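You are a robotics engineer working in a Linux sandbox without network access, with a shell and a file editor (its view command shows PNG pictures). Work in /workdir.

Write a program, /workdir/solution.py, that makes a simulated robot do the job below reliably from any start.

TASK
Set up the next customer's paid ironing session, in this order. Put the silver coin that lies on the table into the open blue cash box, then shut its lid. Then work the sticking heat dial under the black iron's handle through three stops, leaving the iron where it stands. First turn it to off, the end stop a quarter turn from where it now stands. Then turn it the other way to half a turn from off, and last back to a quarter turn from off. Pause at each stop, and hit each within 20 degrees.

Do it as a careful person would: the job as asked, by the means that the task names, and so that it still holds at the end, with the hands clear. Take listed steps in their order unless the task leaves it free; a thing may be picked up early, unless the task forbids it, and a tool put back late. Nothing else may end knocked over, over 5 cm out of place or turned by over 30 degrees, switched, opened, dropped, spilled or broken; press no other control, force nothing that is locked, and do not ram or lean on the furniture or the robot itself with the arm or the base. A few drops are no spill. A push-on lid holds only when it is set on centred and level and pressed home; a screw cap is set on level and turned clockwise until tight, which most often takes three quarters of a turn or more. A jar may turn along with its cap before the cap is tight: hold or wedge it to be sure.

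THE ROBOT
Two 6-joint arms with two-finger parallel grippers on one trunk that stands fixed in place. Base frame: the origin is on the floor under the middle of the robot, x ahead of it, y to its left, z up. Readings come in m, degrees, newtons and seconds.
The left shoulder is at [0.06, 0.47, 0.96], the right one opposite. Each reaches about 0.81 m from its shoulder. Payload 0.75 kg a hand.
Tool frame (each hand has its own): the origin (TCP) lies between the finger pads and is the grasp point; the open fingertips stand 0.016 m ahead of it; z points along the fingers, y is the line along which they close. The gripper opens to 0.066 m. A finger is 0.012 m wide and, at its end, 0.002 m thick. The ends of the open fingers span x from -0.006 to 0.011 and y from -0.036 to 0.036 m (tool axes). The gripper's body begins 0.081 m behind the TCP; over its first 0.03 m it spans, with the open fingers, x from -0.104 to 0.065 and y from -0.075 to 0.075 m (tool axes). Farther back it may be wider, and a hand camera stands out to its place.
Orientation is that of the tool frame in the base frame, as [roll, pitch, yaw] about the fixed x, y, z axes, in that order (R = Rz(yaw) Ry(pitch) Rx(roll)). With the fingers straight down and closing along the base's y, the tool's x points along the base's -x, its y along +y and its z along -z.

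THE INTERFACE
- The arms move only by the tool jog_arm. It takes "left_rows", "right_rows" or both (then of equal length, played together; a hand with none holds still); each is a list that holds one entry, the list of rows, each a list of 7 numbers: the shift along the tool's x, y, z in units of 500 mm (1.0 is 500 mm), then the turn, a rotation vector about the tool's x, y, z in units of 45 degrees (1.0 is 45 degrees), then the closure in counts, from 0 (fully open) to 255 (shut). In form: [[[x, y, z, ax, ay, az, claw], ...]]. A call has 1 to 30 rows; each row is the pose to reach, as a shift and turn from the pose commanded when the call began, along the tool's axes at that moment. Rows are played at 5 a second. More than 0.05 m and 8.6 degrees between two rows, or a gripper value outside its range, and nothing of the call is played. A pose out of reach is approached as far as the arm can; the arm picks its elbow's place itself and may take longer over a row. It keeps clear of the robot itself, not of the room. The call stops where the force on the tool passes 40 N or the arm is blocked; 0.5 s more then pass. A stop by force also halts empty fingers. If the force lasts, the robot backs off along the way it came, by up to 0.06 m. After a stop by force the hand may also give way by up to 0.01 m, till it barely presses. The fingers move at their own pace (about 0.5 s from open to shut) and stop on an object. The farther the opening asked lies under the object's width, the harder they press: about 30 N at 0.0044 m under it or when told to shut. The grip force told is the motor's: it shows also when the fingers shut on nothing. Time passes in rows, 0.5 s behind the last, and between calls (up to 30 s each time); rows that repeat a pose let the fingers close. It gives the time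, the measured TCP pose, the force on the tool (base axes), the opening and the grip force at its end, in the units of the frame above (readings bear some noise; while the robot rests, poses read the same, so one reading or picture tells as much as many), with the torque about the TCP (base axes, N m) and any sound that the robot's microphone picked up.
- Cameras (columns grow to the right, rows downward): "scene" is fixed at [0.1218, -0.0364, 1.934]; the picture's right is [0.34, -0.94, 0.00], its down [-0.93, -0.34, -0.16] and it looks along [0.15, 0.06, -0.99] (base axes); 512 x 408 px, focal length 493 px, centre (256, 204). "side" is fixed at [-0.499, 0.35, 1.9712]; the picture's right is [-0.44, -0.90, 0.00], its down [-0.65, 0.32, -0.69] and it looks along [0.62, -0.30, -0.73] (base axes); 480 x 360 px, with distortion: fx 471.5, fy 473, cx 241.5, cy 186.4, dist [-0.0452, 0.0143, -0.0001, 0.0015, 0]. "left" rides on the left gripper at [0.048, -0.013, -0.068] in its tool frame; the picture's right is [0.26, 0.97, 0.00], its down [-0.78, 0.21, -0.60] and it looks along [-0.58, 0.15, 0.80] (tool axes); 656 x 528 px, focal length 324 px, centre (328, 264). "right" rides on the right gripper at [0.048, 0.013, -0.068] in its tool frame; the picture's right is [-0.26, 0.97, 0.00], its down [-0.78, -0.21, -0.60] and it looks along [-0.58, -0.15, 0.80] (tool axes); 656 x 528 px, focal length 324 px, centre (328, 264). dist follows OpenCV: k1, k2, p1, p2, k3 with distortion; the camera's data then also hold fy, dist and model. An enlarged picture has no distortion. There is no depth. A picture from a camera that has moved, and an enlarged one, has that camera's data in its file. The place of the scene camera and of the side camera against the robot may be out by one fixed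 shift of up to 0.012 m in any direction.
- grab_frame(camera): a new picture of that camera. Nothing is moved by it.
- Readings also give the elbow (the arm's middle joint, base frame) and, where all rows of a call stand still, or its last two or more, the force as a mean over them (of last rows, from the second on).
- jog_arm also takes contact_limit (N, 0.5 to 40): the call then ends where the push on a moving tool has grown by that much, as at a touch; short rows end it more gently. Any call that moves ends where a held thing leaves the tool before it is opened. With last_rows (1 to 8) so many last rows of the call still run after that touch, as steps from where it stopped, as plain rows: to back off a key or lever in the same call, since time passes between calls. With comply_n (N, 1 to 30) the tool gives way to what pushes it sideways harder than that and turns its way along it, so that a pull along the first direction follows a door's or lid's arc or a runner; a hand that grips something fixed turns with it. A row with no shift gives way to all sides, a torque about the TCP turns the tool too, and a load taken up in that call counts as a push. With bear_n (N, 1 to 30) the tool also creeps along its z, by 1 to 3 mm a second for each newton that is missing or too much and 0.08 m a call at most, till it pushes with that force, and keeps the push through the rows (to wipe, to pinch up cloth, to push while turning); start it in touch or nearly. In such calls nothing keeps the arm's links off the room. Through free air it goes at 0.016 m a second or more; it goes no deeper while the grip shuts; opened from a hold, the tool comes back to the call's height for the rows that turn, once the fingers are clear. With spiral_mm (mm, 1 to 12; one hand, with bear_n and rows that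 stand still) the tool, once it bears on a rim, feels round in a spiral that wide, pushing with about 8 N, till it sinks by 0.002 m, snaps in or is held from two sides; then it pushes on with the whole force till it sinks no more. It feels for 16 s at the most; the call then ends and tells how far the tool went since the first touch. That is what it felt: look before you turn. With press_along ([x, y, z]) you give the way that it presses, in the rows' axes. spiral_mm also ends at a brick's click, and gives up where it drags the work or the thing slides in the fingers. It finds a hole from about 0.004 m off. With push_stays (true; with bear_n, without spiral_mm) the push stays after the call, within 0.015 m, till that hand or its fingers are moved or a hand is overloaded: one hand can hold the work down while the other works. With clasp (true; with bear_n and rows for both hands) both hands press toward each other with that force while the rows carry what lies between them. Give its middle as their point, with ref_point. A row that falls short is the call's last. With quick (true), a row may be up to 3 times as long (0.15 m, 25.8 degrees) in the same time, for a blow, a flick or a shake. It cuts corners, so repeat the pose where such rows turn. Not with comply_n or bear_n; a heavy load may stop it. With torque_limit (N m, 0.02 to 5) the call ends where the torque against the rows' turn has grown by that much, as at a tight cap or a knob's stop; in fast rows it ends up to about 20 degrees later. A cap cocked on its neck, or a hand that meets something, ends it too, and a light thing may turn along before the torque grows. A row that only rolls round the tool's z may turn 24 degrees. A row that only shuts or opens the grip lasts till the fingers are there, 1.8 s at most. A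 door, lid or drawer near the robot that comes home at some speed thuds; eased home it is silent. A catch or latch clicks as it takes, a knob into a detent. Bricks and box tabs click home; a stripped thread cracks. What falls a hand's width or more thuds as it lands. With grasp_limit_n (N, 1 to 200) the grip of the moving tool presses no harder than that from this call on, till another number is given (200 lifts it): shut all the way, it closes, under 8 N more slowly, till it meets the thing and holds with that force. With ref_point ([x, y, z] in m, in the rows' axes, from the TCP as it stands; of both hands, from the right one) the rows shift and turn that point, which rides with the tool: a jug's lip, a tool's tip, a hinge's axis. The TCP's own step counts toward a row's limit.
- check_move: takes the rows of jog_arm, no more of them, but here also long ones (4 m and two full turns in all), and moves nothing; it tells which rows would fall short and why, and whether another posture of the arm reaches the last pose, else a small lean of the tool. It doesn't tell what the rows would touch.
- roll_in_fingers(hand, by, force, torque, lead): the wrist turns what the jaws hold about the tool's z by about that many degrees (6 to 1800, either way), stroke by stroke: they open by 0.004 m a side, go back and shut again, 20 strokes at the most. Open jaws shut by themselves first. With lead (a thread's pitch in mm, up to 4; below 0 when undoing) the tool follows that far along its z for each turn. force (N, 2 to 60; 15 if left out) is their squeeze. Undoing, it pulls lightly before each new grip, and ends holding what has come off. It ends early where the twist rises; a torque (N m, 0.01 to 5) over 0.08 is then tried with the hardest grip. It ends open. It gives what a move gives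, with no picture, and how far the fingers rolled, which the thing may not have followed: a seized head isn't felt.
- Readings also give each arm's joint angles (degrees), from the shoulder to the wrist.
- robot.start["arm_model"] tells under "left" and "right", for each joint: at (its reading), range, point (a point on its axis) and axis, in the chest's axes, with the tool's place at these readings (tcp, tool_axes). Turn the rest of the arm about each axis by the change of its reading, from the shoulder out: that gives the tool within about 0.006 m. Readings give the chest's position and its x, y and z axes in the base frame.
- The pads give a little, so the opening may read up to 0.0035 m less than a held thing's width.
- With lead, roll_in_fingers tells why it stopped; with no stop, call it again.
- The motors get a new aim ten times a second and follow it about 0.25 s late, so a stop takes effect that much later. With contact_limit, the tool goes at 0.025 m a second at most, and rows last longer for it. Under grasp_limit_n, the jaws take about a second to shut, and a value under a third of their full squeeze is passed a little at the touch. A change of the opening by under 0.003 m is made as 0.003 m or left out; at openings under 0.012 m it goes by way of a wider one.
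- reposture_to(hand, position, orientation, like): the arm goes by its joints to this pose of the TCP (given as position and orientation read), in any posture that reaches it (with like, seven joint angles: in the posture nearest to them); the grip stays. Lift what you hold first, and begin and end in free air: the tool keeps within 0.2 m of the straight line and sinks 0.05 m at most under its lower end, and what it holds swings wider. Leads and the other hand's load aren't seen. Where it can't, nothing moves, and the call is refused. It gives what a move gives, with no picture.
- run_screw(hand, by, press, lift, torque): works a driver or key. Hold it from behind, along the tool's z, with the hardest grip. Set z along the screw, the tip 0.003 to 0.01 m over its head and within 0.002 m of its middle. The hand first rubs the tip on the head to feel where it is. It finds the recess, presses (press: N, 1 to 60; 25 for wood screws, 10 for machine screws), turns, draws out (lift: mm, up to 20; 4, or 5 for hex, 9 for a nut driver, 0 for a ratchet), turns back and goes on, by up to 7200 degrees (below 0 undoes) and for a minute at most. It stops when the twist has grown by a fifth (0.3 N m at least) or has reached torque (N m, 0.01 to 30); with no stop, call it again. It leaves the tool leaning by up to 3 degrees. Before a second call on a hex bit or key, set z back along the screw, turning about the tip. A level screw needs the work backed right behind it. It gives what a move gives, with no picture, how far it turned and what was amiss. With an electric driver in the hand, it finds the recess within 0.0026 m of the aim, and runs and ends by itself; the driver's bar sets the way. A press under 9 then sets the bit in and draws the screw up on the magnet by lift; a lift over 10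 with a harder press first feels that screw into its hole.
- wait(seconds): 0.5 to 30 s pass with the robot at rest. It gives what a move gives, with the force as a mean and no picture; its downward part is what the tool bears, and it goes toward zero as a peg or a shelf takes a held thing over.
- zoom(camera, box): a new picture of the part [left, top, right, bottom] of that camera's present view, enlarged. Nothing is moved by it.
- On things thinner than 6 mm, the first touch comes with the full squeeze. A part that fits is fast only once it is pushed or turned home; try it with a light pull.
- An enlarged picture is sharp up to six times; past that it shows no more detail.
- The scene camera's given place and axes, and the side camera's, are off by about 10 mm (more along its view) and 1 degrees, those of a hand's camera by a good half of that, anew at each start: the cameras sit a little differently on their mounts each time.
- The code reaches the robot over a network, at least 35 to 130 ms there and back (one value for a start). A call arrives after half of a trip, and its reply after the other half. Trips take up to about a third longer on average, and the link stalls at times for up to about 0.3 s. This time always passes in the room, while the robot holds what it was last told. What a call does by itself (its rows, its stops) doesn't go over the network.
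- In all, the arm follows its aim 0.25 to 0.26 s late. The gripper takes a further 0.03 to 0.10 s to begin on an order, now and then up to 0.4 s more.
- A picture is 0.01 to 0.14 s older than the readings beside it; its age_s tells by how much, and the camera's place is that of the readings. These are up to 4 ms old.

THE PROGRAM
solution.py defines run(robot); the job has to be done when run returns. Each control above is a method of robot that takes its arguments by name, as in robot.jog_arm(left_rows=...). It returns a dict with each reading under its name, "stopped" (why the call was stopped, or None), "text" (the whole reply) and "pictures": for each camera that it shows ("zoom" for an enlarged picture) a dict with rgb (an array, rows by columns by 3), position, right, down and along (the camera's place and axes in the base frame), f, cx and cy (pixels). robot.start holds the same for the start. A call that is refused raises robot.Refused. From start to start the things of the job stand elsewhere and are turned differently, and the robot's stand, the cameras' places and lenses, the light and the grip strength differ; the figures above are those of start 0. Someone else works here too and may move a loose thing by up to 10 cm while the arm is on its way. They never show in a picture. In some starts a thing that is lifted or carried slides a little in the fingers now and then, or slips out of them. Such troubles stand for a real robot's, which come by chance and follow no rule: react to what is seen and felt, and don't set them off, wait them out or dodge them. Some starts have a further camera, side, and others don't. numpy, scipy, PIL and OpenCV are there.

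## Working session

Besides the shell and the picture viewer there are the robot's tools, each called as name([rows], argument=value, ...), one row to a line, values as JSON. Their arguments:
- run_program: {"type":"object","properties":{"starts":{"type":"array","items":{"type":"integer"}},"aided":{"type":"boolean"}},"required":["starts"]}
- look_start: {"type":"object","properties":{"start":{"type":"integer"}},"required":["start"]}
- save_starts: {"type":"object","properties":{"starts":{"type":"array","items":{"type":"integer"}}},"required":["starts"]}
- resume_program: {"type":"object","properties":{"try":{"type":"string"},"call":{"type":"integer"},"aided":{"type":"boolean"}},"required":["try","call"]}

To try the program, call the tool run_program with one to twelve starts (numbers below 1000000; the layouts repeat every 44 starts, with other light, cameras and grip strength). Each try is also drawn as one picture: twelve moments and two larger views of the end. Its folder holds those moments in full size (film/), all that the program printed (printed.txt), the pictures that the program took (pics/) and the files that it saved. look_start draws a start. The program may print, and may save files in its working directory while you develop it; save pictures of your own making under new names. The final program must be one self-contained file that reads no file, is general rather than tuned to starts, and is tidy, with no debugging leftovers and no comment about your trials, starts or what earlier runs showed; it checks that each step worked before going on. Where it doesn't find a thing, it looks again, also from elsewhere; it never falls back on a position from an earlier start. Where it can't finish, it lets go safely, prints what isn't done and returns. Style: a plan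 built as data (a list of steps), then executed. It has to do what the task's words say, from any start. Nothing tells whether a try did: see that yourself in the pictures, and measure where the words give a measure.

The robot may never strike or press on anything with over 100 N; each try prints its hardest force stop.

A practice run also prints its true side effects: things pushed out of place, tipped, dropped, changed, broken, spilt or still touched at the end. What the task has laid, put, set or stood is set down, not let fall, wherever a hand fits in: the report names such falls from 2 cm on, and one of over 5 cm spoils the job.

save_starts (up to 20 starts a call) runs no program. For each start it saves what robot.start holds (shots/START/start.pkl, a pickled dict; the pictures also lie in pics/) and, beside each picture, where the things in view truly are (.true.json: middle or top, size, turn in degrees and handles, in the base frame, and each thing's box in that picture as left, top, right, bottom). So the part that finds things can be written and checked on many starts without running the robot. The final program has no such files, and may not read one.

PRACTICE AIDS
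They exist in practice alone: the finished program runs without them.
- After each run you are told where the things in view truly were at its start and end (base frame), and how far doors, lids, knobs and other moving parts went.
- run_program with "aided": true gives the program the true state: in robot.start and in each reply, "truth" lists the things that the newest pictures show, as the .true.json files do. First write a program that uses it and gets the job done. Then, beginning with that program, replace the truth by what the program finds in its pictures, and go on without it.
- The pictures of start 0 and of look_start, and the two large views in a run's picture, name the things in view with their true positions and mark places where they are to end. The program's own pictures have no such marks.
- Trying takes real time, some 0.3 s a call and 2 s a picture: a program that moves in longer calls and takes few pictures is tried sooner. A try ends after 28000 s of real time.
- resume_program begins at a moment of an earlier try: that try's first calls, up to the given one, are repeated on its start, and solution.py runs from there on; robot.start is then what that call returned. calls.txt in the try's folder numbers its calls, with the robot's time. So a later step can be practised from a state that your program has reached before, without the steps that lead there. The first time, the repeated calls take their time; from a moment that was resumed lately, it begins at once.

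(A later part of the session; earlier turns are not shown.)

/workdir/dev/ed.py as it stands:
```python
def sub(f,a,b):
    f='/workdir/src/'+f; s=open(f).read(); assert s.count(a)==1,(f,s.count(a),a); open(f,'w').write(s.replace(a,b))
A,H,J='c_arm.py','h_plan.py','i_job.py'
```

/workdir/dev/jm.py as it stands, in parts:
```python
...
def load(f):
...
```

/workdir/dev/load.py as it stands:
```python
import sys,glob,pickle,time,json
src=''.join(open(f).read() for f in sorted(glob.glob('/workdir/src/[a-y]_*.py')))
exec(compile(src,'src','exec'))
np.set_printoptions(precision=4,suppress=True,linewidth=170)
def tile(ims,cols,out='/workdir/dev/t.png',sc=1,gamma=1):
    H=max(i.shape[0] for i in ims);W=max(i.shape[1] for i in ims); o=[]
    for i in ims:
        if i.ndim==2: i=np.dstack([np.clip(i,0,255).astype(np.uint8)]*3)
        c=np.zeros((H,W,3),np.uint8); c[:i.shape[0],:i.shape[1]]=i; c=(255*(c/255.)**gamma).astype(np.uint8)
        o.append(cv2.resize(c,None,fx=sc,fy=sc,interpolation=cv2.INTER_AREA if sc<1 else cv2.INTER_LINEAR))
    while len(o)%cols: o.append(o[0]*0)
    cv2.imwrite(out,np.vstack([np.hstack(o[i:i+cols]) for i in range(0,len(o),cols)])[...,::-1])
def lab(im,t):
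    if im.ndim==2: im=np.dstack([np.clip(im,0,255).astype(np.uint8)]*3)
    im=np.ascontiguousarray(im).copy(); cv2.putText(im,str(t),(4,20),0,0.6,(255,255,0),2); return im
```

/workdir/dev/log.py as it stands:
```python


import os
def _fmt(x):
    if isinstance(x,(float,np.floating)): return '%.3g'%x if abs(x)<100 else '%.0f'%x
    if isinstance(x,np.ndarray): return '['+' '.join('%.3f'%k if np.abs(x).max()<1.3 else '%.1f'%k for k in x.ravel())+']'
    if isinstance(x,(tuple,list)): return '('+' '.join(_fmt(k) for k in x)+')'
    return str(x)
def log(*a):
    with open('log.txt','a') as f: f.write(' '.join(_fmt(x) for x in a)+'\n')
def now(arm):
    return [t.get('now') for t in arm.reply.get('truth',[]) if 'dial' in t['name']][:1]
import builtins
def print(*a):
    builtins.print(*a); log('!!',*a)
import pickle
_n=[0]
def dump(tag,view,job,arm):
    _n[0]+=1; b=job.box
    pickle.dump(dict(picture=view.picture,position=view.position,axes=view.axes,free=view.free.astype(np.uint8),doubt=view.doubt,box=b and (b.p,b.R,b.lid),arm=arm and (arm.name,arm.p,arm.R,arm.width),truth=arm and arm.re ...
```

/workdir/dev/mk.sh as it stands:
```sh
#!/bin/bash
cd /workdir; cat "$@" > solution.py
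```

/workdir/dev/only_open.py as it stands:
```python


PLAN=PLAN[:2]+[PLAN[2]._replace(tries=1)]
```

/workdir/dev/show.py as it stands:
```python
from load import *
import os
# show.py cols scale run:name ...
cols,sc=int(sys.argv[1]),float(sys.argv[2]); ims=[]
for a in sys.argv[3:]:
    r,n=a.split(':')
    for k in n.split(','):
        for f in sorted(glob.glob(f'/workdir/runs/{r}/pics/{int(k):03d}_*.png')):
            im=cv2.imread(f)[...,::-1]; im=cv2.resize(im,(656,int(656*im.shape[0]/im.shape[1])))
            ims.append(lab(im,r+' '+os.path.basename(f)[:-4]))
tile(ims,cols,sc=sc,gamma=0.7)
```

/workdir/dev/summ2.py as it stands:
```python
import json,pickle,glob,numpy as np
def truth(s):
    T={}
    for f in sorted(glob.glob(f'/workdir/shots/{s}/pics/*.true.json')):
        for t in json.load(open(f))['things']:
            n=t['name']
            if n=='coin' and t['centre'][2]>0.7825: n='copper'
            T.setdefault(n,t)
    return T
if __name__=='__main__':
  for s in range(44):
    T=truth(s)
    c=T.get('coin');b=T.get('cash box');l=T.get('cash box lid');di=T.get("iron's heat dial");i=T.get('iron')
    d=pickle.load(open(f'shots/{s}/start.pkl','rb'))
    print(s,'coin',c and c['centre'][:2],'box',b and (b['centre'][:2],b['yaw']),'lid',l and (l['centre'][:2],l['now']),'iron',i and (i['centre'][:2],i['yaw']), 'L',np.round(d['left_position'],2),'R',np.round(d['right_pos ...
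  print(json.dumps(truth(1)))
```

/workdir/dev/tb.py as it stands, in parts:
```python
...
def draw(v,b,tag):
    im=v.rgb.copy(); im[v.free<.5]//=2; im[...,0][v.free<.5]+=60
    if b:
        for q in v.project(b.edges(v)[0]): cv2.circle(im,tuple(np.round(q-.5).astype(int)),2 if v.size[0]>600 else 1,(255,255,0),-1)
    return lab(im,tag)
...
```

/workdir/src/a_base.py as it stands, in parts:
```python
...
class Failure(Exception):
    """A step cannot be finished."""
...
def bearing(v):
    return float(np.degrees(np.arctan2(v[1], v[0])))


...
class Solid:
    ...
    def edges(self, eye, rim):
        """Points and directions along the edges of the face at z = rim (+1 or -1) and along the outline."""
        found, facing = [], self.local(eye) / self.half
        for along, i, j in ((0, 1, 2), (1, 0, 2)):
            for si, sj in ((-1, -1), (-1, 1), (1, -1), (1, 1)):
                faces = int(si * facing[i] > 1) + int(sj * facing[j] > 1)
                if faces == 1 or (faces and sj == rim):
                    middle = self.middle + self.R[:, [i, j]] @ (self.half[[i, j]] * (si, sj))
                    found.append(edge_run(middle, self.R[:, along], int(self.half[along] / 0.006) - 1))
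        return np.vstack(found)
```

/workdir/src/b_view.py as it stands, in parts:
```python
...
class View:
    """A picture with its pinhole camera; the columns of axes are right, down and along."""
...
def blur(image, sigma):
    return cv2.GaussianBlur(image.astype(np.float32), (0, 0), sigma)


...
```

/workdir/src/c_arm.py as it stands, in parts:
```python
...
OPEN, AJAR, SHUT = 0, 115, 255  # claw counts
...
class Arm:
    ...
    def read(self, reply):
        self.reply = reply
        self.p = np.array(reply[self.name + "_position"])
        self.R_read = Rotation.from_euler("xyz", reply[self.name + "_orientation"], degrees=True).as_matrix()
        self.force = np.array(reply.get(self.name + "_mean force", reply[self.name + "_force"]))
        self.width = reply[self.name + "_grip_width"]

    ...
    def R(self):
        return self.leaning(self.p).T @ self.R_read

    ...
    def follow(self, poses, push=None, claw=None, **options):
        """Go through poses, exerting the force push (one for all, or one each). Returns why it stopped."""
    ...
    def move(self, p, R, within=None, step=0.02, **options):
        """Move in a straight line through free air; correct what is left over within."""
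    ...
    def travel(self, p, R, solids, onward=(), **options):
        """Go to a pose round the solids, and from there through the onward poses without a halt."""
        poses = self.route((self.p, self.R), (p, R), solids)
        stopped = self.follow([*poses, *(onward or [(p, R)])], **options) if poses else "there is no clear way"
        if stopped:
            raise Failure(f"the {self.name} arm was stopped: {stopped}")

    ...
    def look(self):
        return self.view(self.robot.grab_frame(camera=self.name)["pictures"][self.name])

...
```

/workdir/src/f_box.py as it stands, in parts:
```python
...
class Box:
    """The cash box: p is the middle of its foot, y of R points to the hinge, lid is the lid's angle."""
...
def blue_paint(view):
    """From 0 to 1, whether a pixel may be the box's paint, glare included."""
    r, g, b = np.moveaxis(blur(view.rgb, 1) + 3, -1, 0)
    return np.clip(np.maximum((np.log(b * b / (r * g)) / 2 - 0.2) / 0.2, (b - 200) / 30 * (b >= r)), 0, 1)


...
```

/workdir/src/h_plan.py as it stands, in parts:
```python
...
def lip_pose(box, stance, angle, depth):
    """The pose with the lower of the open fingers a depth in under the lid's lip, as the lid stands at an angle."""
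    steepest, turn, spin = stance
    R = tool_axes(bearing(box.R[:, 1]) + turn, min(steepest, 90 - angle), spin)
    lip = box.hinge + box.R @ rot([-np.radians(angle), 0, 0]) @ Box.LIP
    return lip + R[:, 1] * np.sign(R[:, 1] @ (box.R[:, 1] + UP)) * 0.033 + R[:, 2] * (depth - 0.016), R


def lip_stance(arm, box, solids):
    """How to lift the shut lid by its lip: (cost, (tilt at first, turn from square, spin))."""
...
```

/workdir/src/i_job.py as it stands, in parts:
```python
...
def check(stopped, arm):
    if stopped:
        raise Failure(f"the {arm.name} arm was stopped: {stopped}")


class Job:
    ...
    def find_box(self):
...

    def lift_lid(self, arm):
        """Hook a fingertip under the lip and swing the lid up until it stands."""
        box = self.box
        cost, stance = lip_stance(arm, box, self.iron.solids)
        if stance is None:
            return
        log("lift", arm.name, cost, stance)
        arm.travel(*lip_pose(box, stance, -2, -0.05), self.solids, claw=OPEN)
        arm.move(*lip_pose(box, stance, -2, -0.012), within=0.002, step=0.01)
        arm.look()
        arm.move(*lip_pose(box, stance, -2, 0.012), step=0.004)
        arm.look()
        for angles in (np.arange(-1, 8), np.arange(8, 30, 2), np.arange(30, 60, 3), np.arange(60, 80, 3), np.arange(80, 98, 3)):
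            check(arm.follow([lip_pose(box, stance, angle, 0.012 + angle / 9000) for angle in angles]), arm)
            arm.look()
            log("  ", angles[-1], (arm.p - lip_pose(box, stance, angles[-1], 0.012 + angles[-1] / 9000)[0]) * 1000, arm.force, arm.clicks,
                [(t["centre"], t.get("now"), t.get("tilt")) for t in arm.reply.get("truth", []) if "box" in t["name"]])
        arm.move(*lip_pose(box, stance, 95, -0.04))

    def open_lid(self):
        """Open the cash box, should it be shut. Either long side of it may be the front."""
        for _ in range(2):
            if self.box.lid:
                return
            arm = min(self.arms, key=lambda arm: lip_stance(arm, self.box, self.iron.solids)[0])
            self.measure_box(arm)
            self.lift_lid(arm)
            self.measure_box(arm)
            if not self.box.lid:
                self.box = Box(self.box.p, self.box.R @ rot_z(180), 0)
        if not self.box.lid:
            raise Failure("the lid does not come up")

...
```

run_program(starts=[0,88,132], aided=true)

```text
start 0: the program ran to its end; ended at 18 s after 10 calls; force stops 0; side effects: none; picture: runs/036_start0/film.png
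truly, at the start (base frame, m): coin middle [0.274, 0.12, 0.781], turned -59.0 degrees; cash box middle [0.28, 0.324, 0.806], turned 95.0 degrees; cash box lid middle [0.282, 0.324, 0.856], turned to -0.0 degrees (shut 0.0, open 105.0); iron's heat dial middle [0.584, -0.261, 0.832], turned to 90.0 degrees (shut 0.0, open 270.0)
truly, at the end (base frame, m): coin middle [0.274, 0.12, 0.781], turned -59.0 degrees; cash box middle [0.28, 0.324, 0.806], turned 95.0 degrees; cash box lid middle [0.282, 0.324, 0.856], turned to -0.0 degrees (shut 0.0, open 105.0); iron's heat dial middle [0.584, -0.261, 0.832], turned to 90.0 degrees (shut 0.0, open 270.0); iron rest middle [0.56, 0.6, 0.793], turned -90.0 degrees
truly, parts that move: cash box lid turns from 0 (shut) to 105 (open) degrees: -0 at the start, -0 to -0 on the way, -0 at the end; iron's heat dial turns from 0 (shut) to 270 (open) degrees: 90 at the start, 90 to 90 on the way, 90 at the end

start 88: the program ran to its end; ended at 18 s after 10 calls; force stops 0; side effects: none; picture: runs/036_start88/film.png
truly, at the start (base frame, m): coin middle [0.274, 0.12, 0.781], turned -59.0 degrees; cash box middle [0.28, 0.324, 0.806], turned 95.0 degrees; cash box lid middle [0.282, 0.324, 0.856], turned to -0.0 degrees (shut 0.0, open 105.0); iron's heat dial middle [0.584, -0.261, 0.832], turned to 90.0 degrees (shut 0.0, open 270.0)
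truly, at the end (base frame, m): coin middle [0.274, 0.12, 0.781], turned -59.0 degrees; cash box middle [0.28, 0.324, 0.806], turned 95.0 degrees; cash box lid middle [0.282, 0.324, 0.856], turned to -0.0 degrees (shut 0.0, open 105.0); iron's heat dial middle [0.584, -0.261, 0.832], turned to 90.0 degrees (shut 0.0, open 270.0); iron rest middle [0.56, 0.6, 0.793], turned -90.0 degrees
truly, parts that move: cash box lid turns from 0 (shut) to 105 (open) degrees: -0 at the start, -0 to -0 on the way, -0 at the end; iron's heat dial turns from 0 (shut) to 270 (open) degrees: 90 at the start, 90 to 90 on the way, 90 at the end

start 132: the program ran to its end; ended at 18 s after 10 calls; force stops 0; side effects: none; picture: runs/036_start132/film.png
truly, at the start (base frame, m): coin middle [0.274, 0.12, 0.781], turned -59.0 degrees; cash box middle [0.28, 0.324, 0.806], turned 95.0 degrees; cash box lid middle [0.282, 0.324, 0.856], turned to -0.0 degrees (shut 0.0, open 105.0); iron's heat dial middle [0.584, -0.261, 0.832], turned to 90.0 degrees (shut 0.0, open 270.0)
truly, at the end (base frame, m): coin middle [0.274, 0.12, 0.781], turned -59.0 degrees; cash box middle [0.28, 0.324, 0.806], turned 95.0 degrees; cash box lid middle [0.282, 0.324, 0.856], turned to -0.0 degrees (shut 0.0, open 105.0); iron's heat dial middle [0.584, -0.261, 0.832], turned to 90.0 degrees (shut 0.0, open 270.0); iron rest middle [0.56, 0.6, 0.793], turned -90.0 degrees
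truly, parts that move: cash box lid turns from 0 (shut) to 105 (open) degrees: -0 at the start, -0 to -0 on the way, -0 at the end; iron's heat dial turns from 0 (shut) to 270 (open) degrees: 90 at the start, 90 to 90 on the way, 90 at the end
```

```bash
cd /workdir/dev && cat >> tb.py <<'E'
def undump(f):
    d=pickle.load(open(f,'rb')); v=View(d['picture'],d['position'],d['axes']); v.free=d['free'].astype(np.float32); v.doubt=d['doubt']
    return v,d['box'] and Box(*d['box']),d
E
cat > s.py <<'E'
from tb import *
ims=[]
for f in sorted(glob.glob('/workdir/runs/036_*/probe*.pkl')+glob.glob('/workdir/runs/036_*/inspect*.pkl')):
    v,b,d=undump(f); g=find_box(v,b.p,0.15,b); s,g,_=v.fits[0]
    lip=g.hinge+g.R@Box.LIP
    print(f[14:],'%.0f'%s,g.lid,'known',b.p,'%.0f'%bearing(b.R[:,0]),'lip',lip,'yaw %.1f'%bearing(g.R[:,0]),'n',g.R[:,2])
    ims.append(draw(v,g,'%.0f'%s))
tile(ims,4,sc=0.6,gamma=0.7)
E
python s.py; cat ../runs/036_start88/log.txt
```

```text
036_start0/inspect_02.pkl 36 0 known [0.3034 0.3162 0.78  ] 95 lip [0.3845 0.3551 0.8392] yaw 95.4 n [ 0.0211 -0.0585  0.9981]
036_start0/probe_03.pkl 14 0 known [0.3012 0.3293 0.78  ] 95 lip [0.3319 0.3152 0.822 ] yaw 93.9 n [-0.0533 -0.0192  0.9984]
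box [0.275 0.357 0.780] 93.4 0 35.9
iron [0.562 -0.229 0.836] 88 1.14
inspect left (96 0) (32 32 32)
  box [0.300 0.327 0.780] [3.2 3.5 0.0] 0
False
False
True
TrueTraceback (most recent call last):
  File "/workdir/dev/s.py", line 4, in <module>
    v,b,d=undump(f); g=find_box(v,b.p,0.15,b); s,g,_=v.fits[0]
                       ~~~~~~~~^^^^^^^^^^^^^^
  File "src", line 856, in find_box
  File "src", line 856, in <genexpr>
  File "src", line 813, in fit_box
  File "src", line 750, in edges
  File "src", line 98, in edges
    return _nx.concatenate(arrs, 0, dtype=dtype, casting=casting)
           ~~~~~~~~~~~~~~~^^^^^^^^^^^^^^^^^^^^^^^^^^^^^^^^^^^^^^^
ValueError: need at least one array to concatenate
```

View /workdir/dev/t.png

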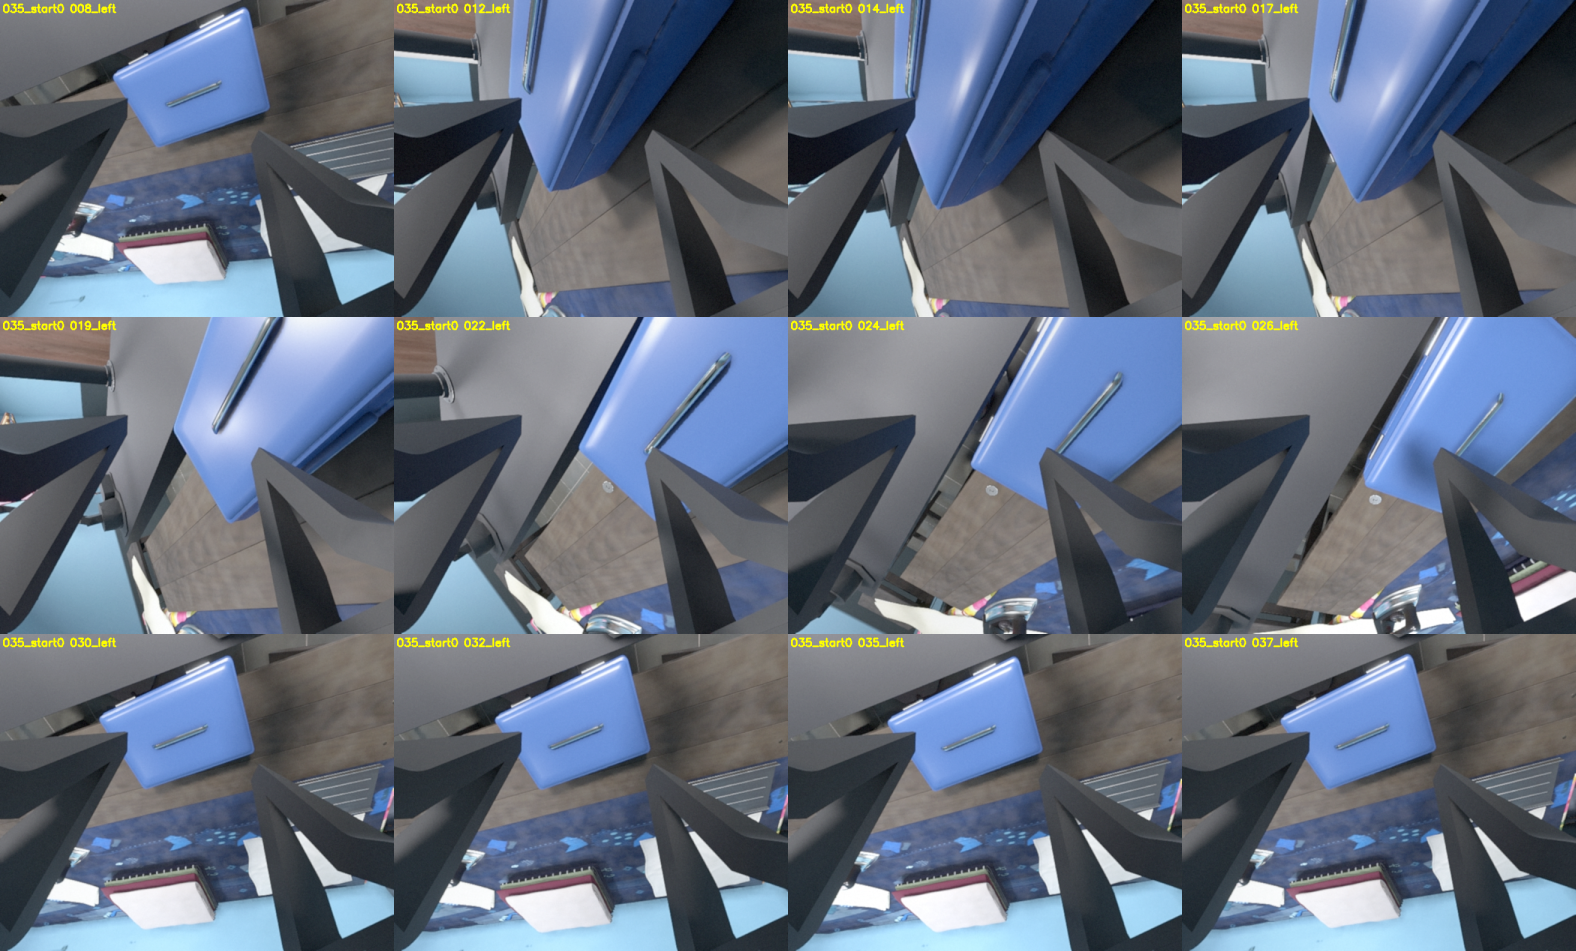

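```bash
cd /workdir/dev && python - <<'E'
from ed import *
sub('a_base.py',"found, facing = [], self.local","found, facing = [np.zeros((0, 6))], self.local")
s=open('/workdir/src/i_job.py').read()
a=s.index("    def lift_lid"); b=s.index("    def open_lid")
s=s[:a]+'''    def feel_for_box(self, arm, stance):
        """Creep up to the wall under the lip, until the box no longer comes nearer in the hand's pictures."""
        changes, paint = [], None
        for shift in np.arange(-0.025, 0.04, 0.004):
            box = Box(self.box.p + self.box.R[:, 1] * shift, self.box.R, 0)
            if paint is None:
                arm.travel(*lip_pose(box, stance, -2, -0.04), self.solids, claw=OPEN)
            arm.move(*lip_pose(box, stance, -2, 0.01), step=0.008)
            before, paint = paint, blur(arm.look().rgb[..., 2], 3)
            if before is not None:
                changes.append(np.abs(paint - before)[blue > 0.5].mean())
                log("  feel", shift, changes[-1], arm.force, (arm.p - lip_pose(box, stance, -2, 0.01)[0]) * 1000, [t["centre"] for t in arm.reply.get("truth", []) if "box" in t["name"]][:1])
                if changes[-1] < 0.4 * np.median(changes):
                    return box
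            blue = blue_paint(arm.look())
        raise Failure("the fingertip does not meet the cash box")

    def lift_lid(self, arm):
        """Hook a fingertip under the lip and swing the lid up until it stands."""
        cost, stance = lip_stance(arm, self.box, self.iron.solids)
        if stance is None:
            return
        log("lift", arm.name, cost, stance)
        box = self.box = self.feel_for_box(arm, stance)
        for angles in (np.arange(-1, 8), np.arange(8, 30, 2), np.arange(30, 60, 3), np.arange(60, 80, 3), np.arange(80, 98, 3)):
            check(arm.follow([lip_pose(box, stance, angle, 0.01 + angle / 9000) for angle in angles]), arm)
            arm.look()
            log("  ", angles[-1], (arm.p - lip_pose(box, stance, angles[-1], 0.01 + angles[-1] / 9000)[0]) * 1000, arm.force, arm.clicks,
                [(t["centre"], t.get("now"), t.get("tilt")) for t in arm.reply.get("truth", []) if "box" in t["name"]])
        arm.move(*lip_pose(box, stance, 95, -0.04))

'''+s[b:]
open('/workdir/src/i_job.py','w').write(s)
E
cd .. && printf '\n\nPLAN=PLAN[:2]+[PLAN[2]._replace(tries=1),Step("end",lambda job:0,(),1)]\n' > dev/only_open.py && dev/mk.sh src/[a-i]_*.py dev/log.py dev/only_open.py
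```

```text
(no output)
```

run_program(starts=[0], aided=true)

```text
start 0: the program ran to its end; ended at 42 s after 59 calls; force stops 0; side effects: none; picture: runs/037_start0/film.png
truly, at the start (base frame, m): coin middle [0.274, 0.12, 0.781], turned -59.0 degrees; cash box middle [0.28, 0.324, 0.806], turned 95.0 degrees; cash box lid middle [0.282, 0.324, 0.856], turned to -0.0 degrees (shut 0.0, open 105.0); iron's heat dial middle [0.584, -0.261, 0.832], turned to 90.0 degrees (shut 0.0, open 270.0)
truly, at the end (base frame, m): coin middle [0.274, 0.12, 0.781], turned -59.0 degrees; cash box middle [0.262, 0.319, 0.807], turned 91.0 degrees; cash box lid middle [0.264, 0.319, 0.856], turned to -0.0 degrees (shut 0.0, open 105.0); iron's heat dial middle [0.584, -0.261, 0.832], turned to 90.0 degrees (shut 0.0, open 270.0); iron rest middle [0.56, 0.6, 0.793], turned -90.0 degrees
truly, parts that move: cash box lid turns from 0 (shut) to 105 (open) degrees: -0 at the start, -0 to -0 on the way, -0 at the end; iron's heat dial turns from 0 (shut) to 270 (open) degrees: 90 at the start, 90 to 90 on the way, 90 at the end
Trying to have the cash box open: the fingertip does not meet the cash box.
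Not done: have the cash box open; end.
```

```bash
cd /workdir && r=$(ls -d runs/*_start0 | tail -1); cat $r/log.txt | cut -c1-220; python dev/show.py 4 0.55 $(basename $r):$(ls $r/pics | grep left.png | grep -v ^000 | tail -8| cut -c1-3 | tr '\n' ',' | sed 's/,$//')
```

```text
box [0.303 0.316 0.780] 94.7 0 35.7
iron [0.608 -0.259 0.836] 88 1.18
inspect left (95.2 0) (36 36 36)
  box [0.300 0.329 0.780] [2.5 2.6 0.0] 0
lift left 57.8 (55 10 -90)
  feel -0.021 15.3 [19.9 -3.5 -5.7] [0.244 0.222 0.907] ((0.28 0.324 0.806))
  feel -0.017 9.63 [19.5 -3.3 -5.8] [-0.2 -0.1 1.5] ((0.28 0.324 0.806))
  feel -0.013 10.4 [18.1 -3.0 -6.8] [0.011 -0.253 1.007] ((0.28 0.324 0.806))
  feel -0.009 12.1 [18.0 -2.1 -6.6] [0.395 -0.091 0.507] ((0.28 0.324 0.806))
  feel -0.005 22.6 [18.3 -2.7 -6.2] [-0.922 0.672 -1.193] ((0.28 0.324 0.806))
  feel -0.001 17.1 [17.8 -3.4 -6.6] [0.762 1.134 1.207] ((0.28 0.324 0.806))
  feel 0.003 15.2 [17.0 -2.7 -5.8] [-0.455 -0.503 0.907] ((0.28 0.324 0.806))
  feel 0.007 13.1 [17.7 -2.7 -6.2] [-0.071 -0.441 1.207] ((0.28 0.324 0.806))
  feel 0.011 13.2 [16.4 -3.2 -5.5] [-0.088 0.721 1.107] ((0.28 0.324 0.806))
  feel 0.015 8.73 [17.1 -2.9 -5.3] [0.3 0.5 1.3] ((0.28 0.324 0.806))
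  feel 0.019 12 [16.4 -2.2 -6.7] [0.080 0.046 1.107] ((0.28 0.324 0.806))
  feel 0.023 5.1 [21.8 -4.0 -6.4] [2.9 0.1 1.3] ((0.28 0.324 0.807))
  feel 0.027 11.1 [22.1 -2.3 -6.1] [2.1 0.6 1.0] ((0.274 0.323 0.807))
  feel 0.031 5.11 [21.5 -2.5 -6.0] [2.5 1.3 0.8] ((0.271 0.323 0.807))
  feel 0.035 7.68 [16.5 -2.2 -7.0] [2.8 0.1 0.5] ((0.267 0.322 0.807))
  feel 0.039 13.7 [19.6 -2.4 -7.6] [1.6 1.2 -0.1] ((0.262 0.319 0.807))
!! Trying to have the cash box open: the fingertip does not meet the cash box.
!! Not done: have the cash box open; end.
```

View /workdir/dev/t.png

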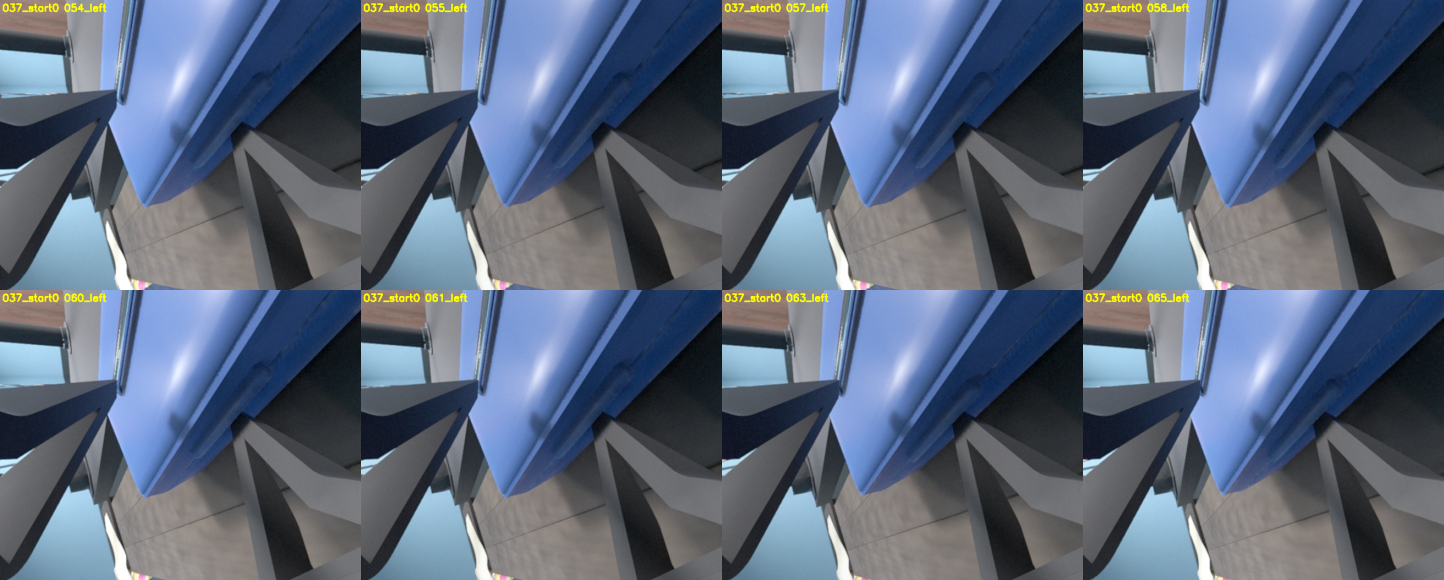

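```bash
cd /workdir; ls; wc -l src/*.py dev/*.py; cat dev/mk.sh; cat dev/log.py; cat dev/only_open.py
```

```text
dev
pics
runs
shots
solution.py
src
start0
    98 src/a_base.py
   124 src/b_view.py
   292 src/c_arm.py
    99 src/d_dial.py
    88 src/e_coin.py
   166 src/f_box.py
    52 src/g_iron.py
   126 src/h_plan.py
   499 src/i_job.py
    13 dev/calbox.py
    20 dev/calbox2.py
    20 dev/coinset.py
    82 dev/dialfit.py
    25 dev/dialref.py
    23 dev/e1.py
    15 dev/e10.py
    27 dev/e11.py
    24 dev/e12.py
    33 dev/e13.py
    20 dev/e14.py
    17 dev/e2.py
    19 dev/e3.py
    18 dev/e4.py
    39 dev/e5.py
    13 dev/e6.py
    10 dev/e7.py
    33 dev/e8.py
    34 dev/e9.py
     3 dev/ed.py
    63 dev/fing.py
    22 dev/jm.py
    93 dev/lib0.py
   103 dev/lib1.py
    15 dev/load.py
    20 dev/log.py
    12 dev/mont.py
     3 dev/only_dial.py
     3 dev/only_open.py
    13 dev/ortho.py
    15 dev/probe.py
    55 dev/reg.py
     8 dev/s.py
    11 dev/show.py
    13 dev/show10.py
    15 dev/strokes.py
     8 dev/summ.py
    16 dev/summ2.py
    29 dev/tb.py
     7 dev/tc.py
     8 dev/td.py
    10 dev/ti.py
    13 dev/tile.py
    19 dev/tips.py
    16 dev/tips2.py
    20 dev/tp.py
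  2642 total
#!/bin/bash
cd /workdir; cat "$@" > solution.py


import os
def _fmt(x):
    if isinstance(x,(float,np.floating)): return '%.3g'%x if abs(x)<100 else '%.0f'%x
    if isinstance(x,np.ndarray): return '['+' '.join('%.3f'%k if np.abs(x).max()<1.3 else '%.1f'%k for k in x.ravel())+']'
    if isinstance(x,(tuple,list)): return '('+' '.join(_fmt(k) for k in x)+')'
    return str(x)
def log(*a):
    with open('log.txt','a') as f: f.write(' '.join(_fmt(x) for x in a)+'\n')
def now(arm):
    return [t.get('now') for t in arm.reply.get('truth',[]) if 'dial' in t['name']][:1]
import builtins
def print(*a):
    builtins.print(*a); log('!!',*a)
import pickle
_n=[0]
def dump(tag,view,job,arm):
    _n[0]+=1; b=job.box
    pickle.dump(dict(picture=view.picture,position=view.position,axes=view.axes,free=view.free.astype(np.uint8),doubt=view.doubt,box=b and (b.p,b.R,b.lid),arm=arm and (arm.name,arm.p,arm.R,arm.width),truth=arm and arm.reply.get('truth')),open('%s_%02d.pkl'%(tag,_n[0]),'wb'))


PLAN=PLAN[:2]+[PLAN[2]._replace(tries=1),Step("end",lambda job:0,(),1)]
```

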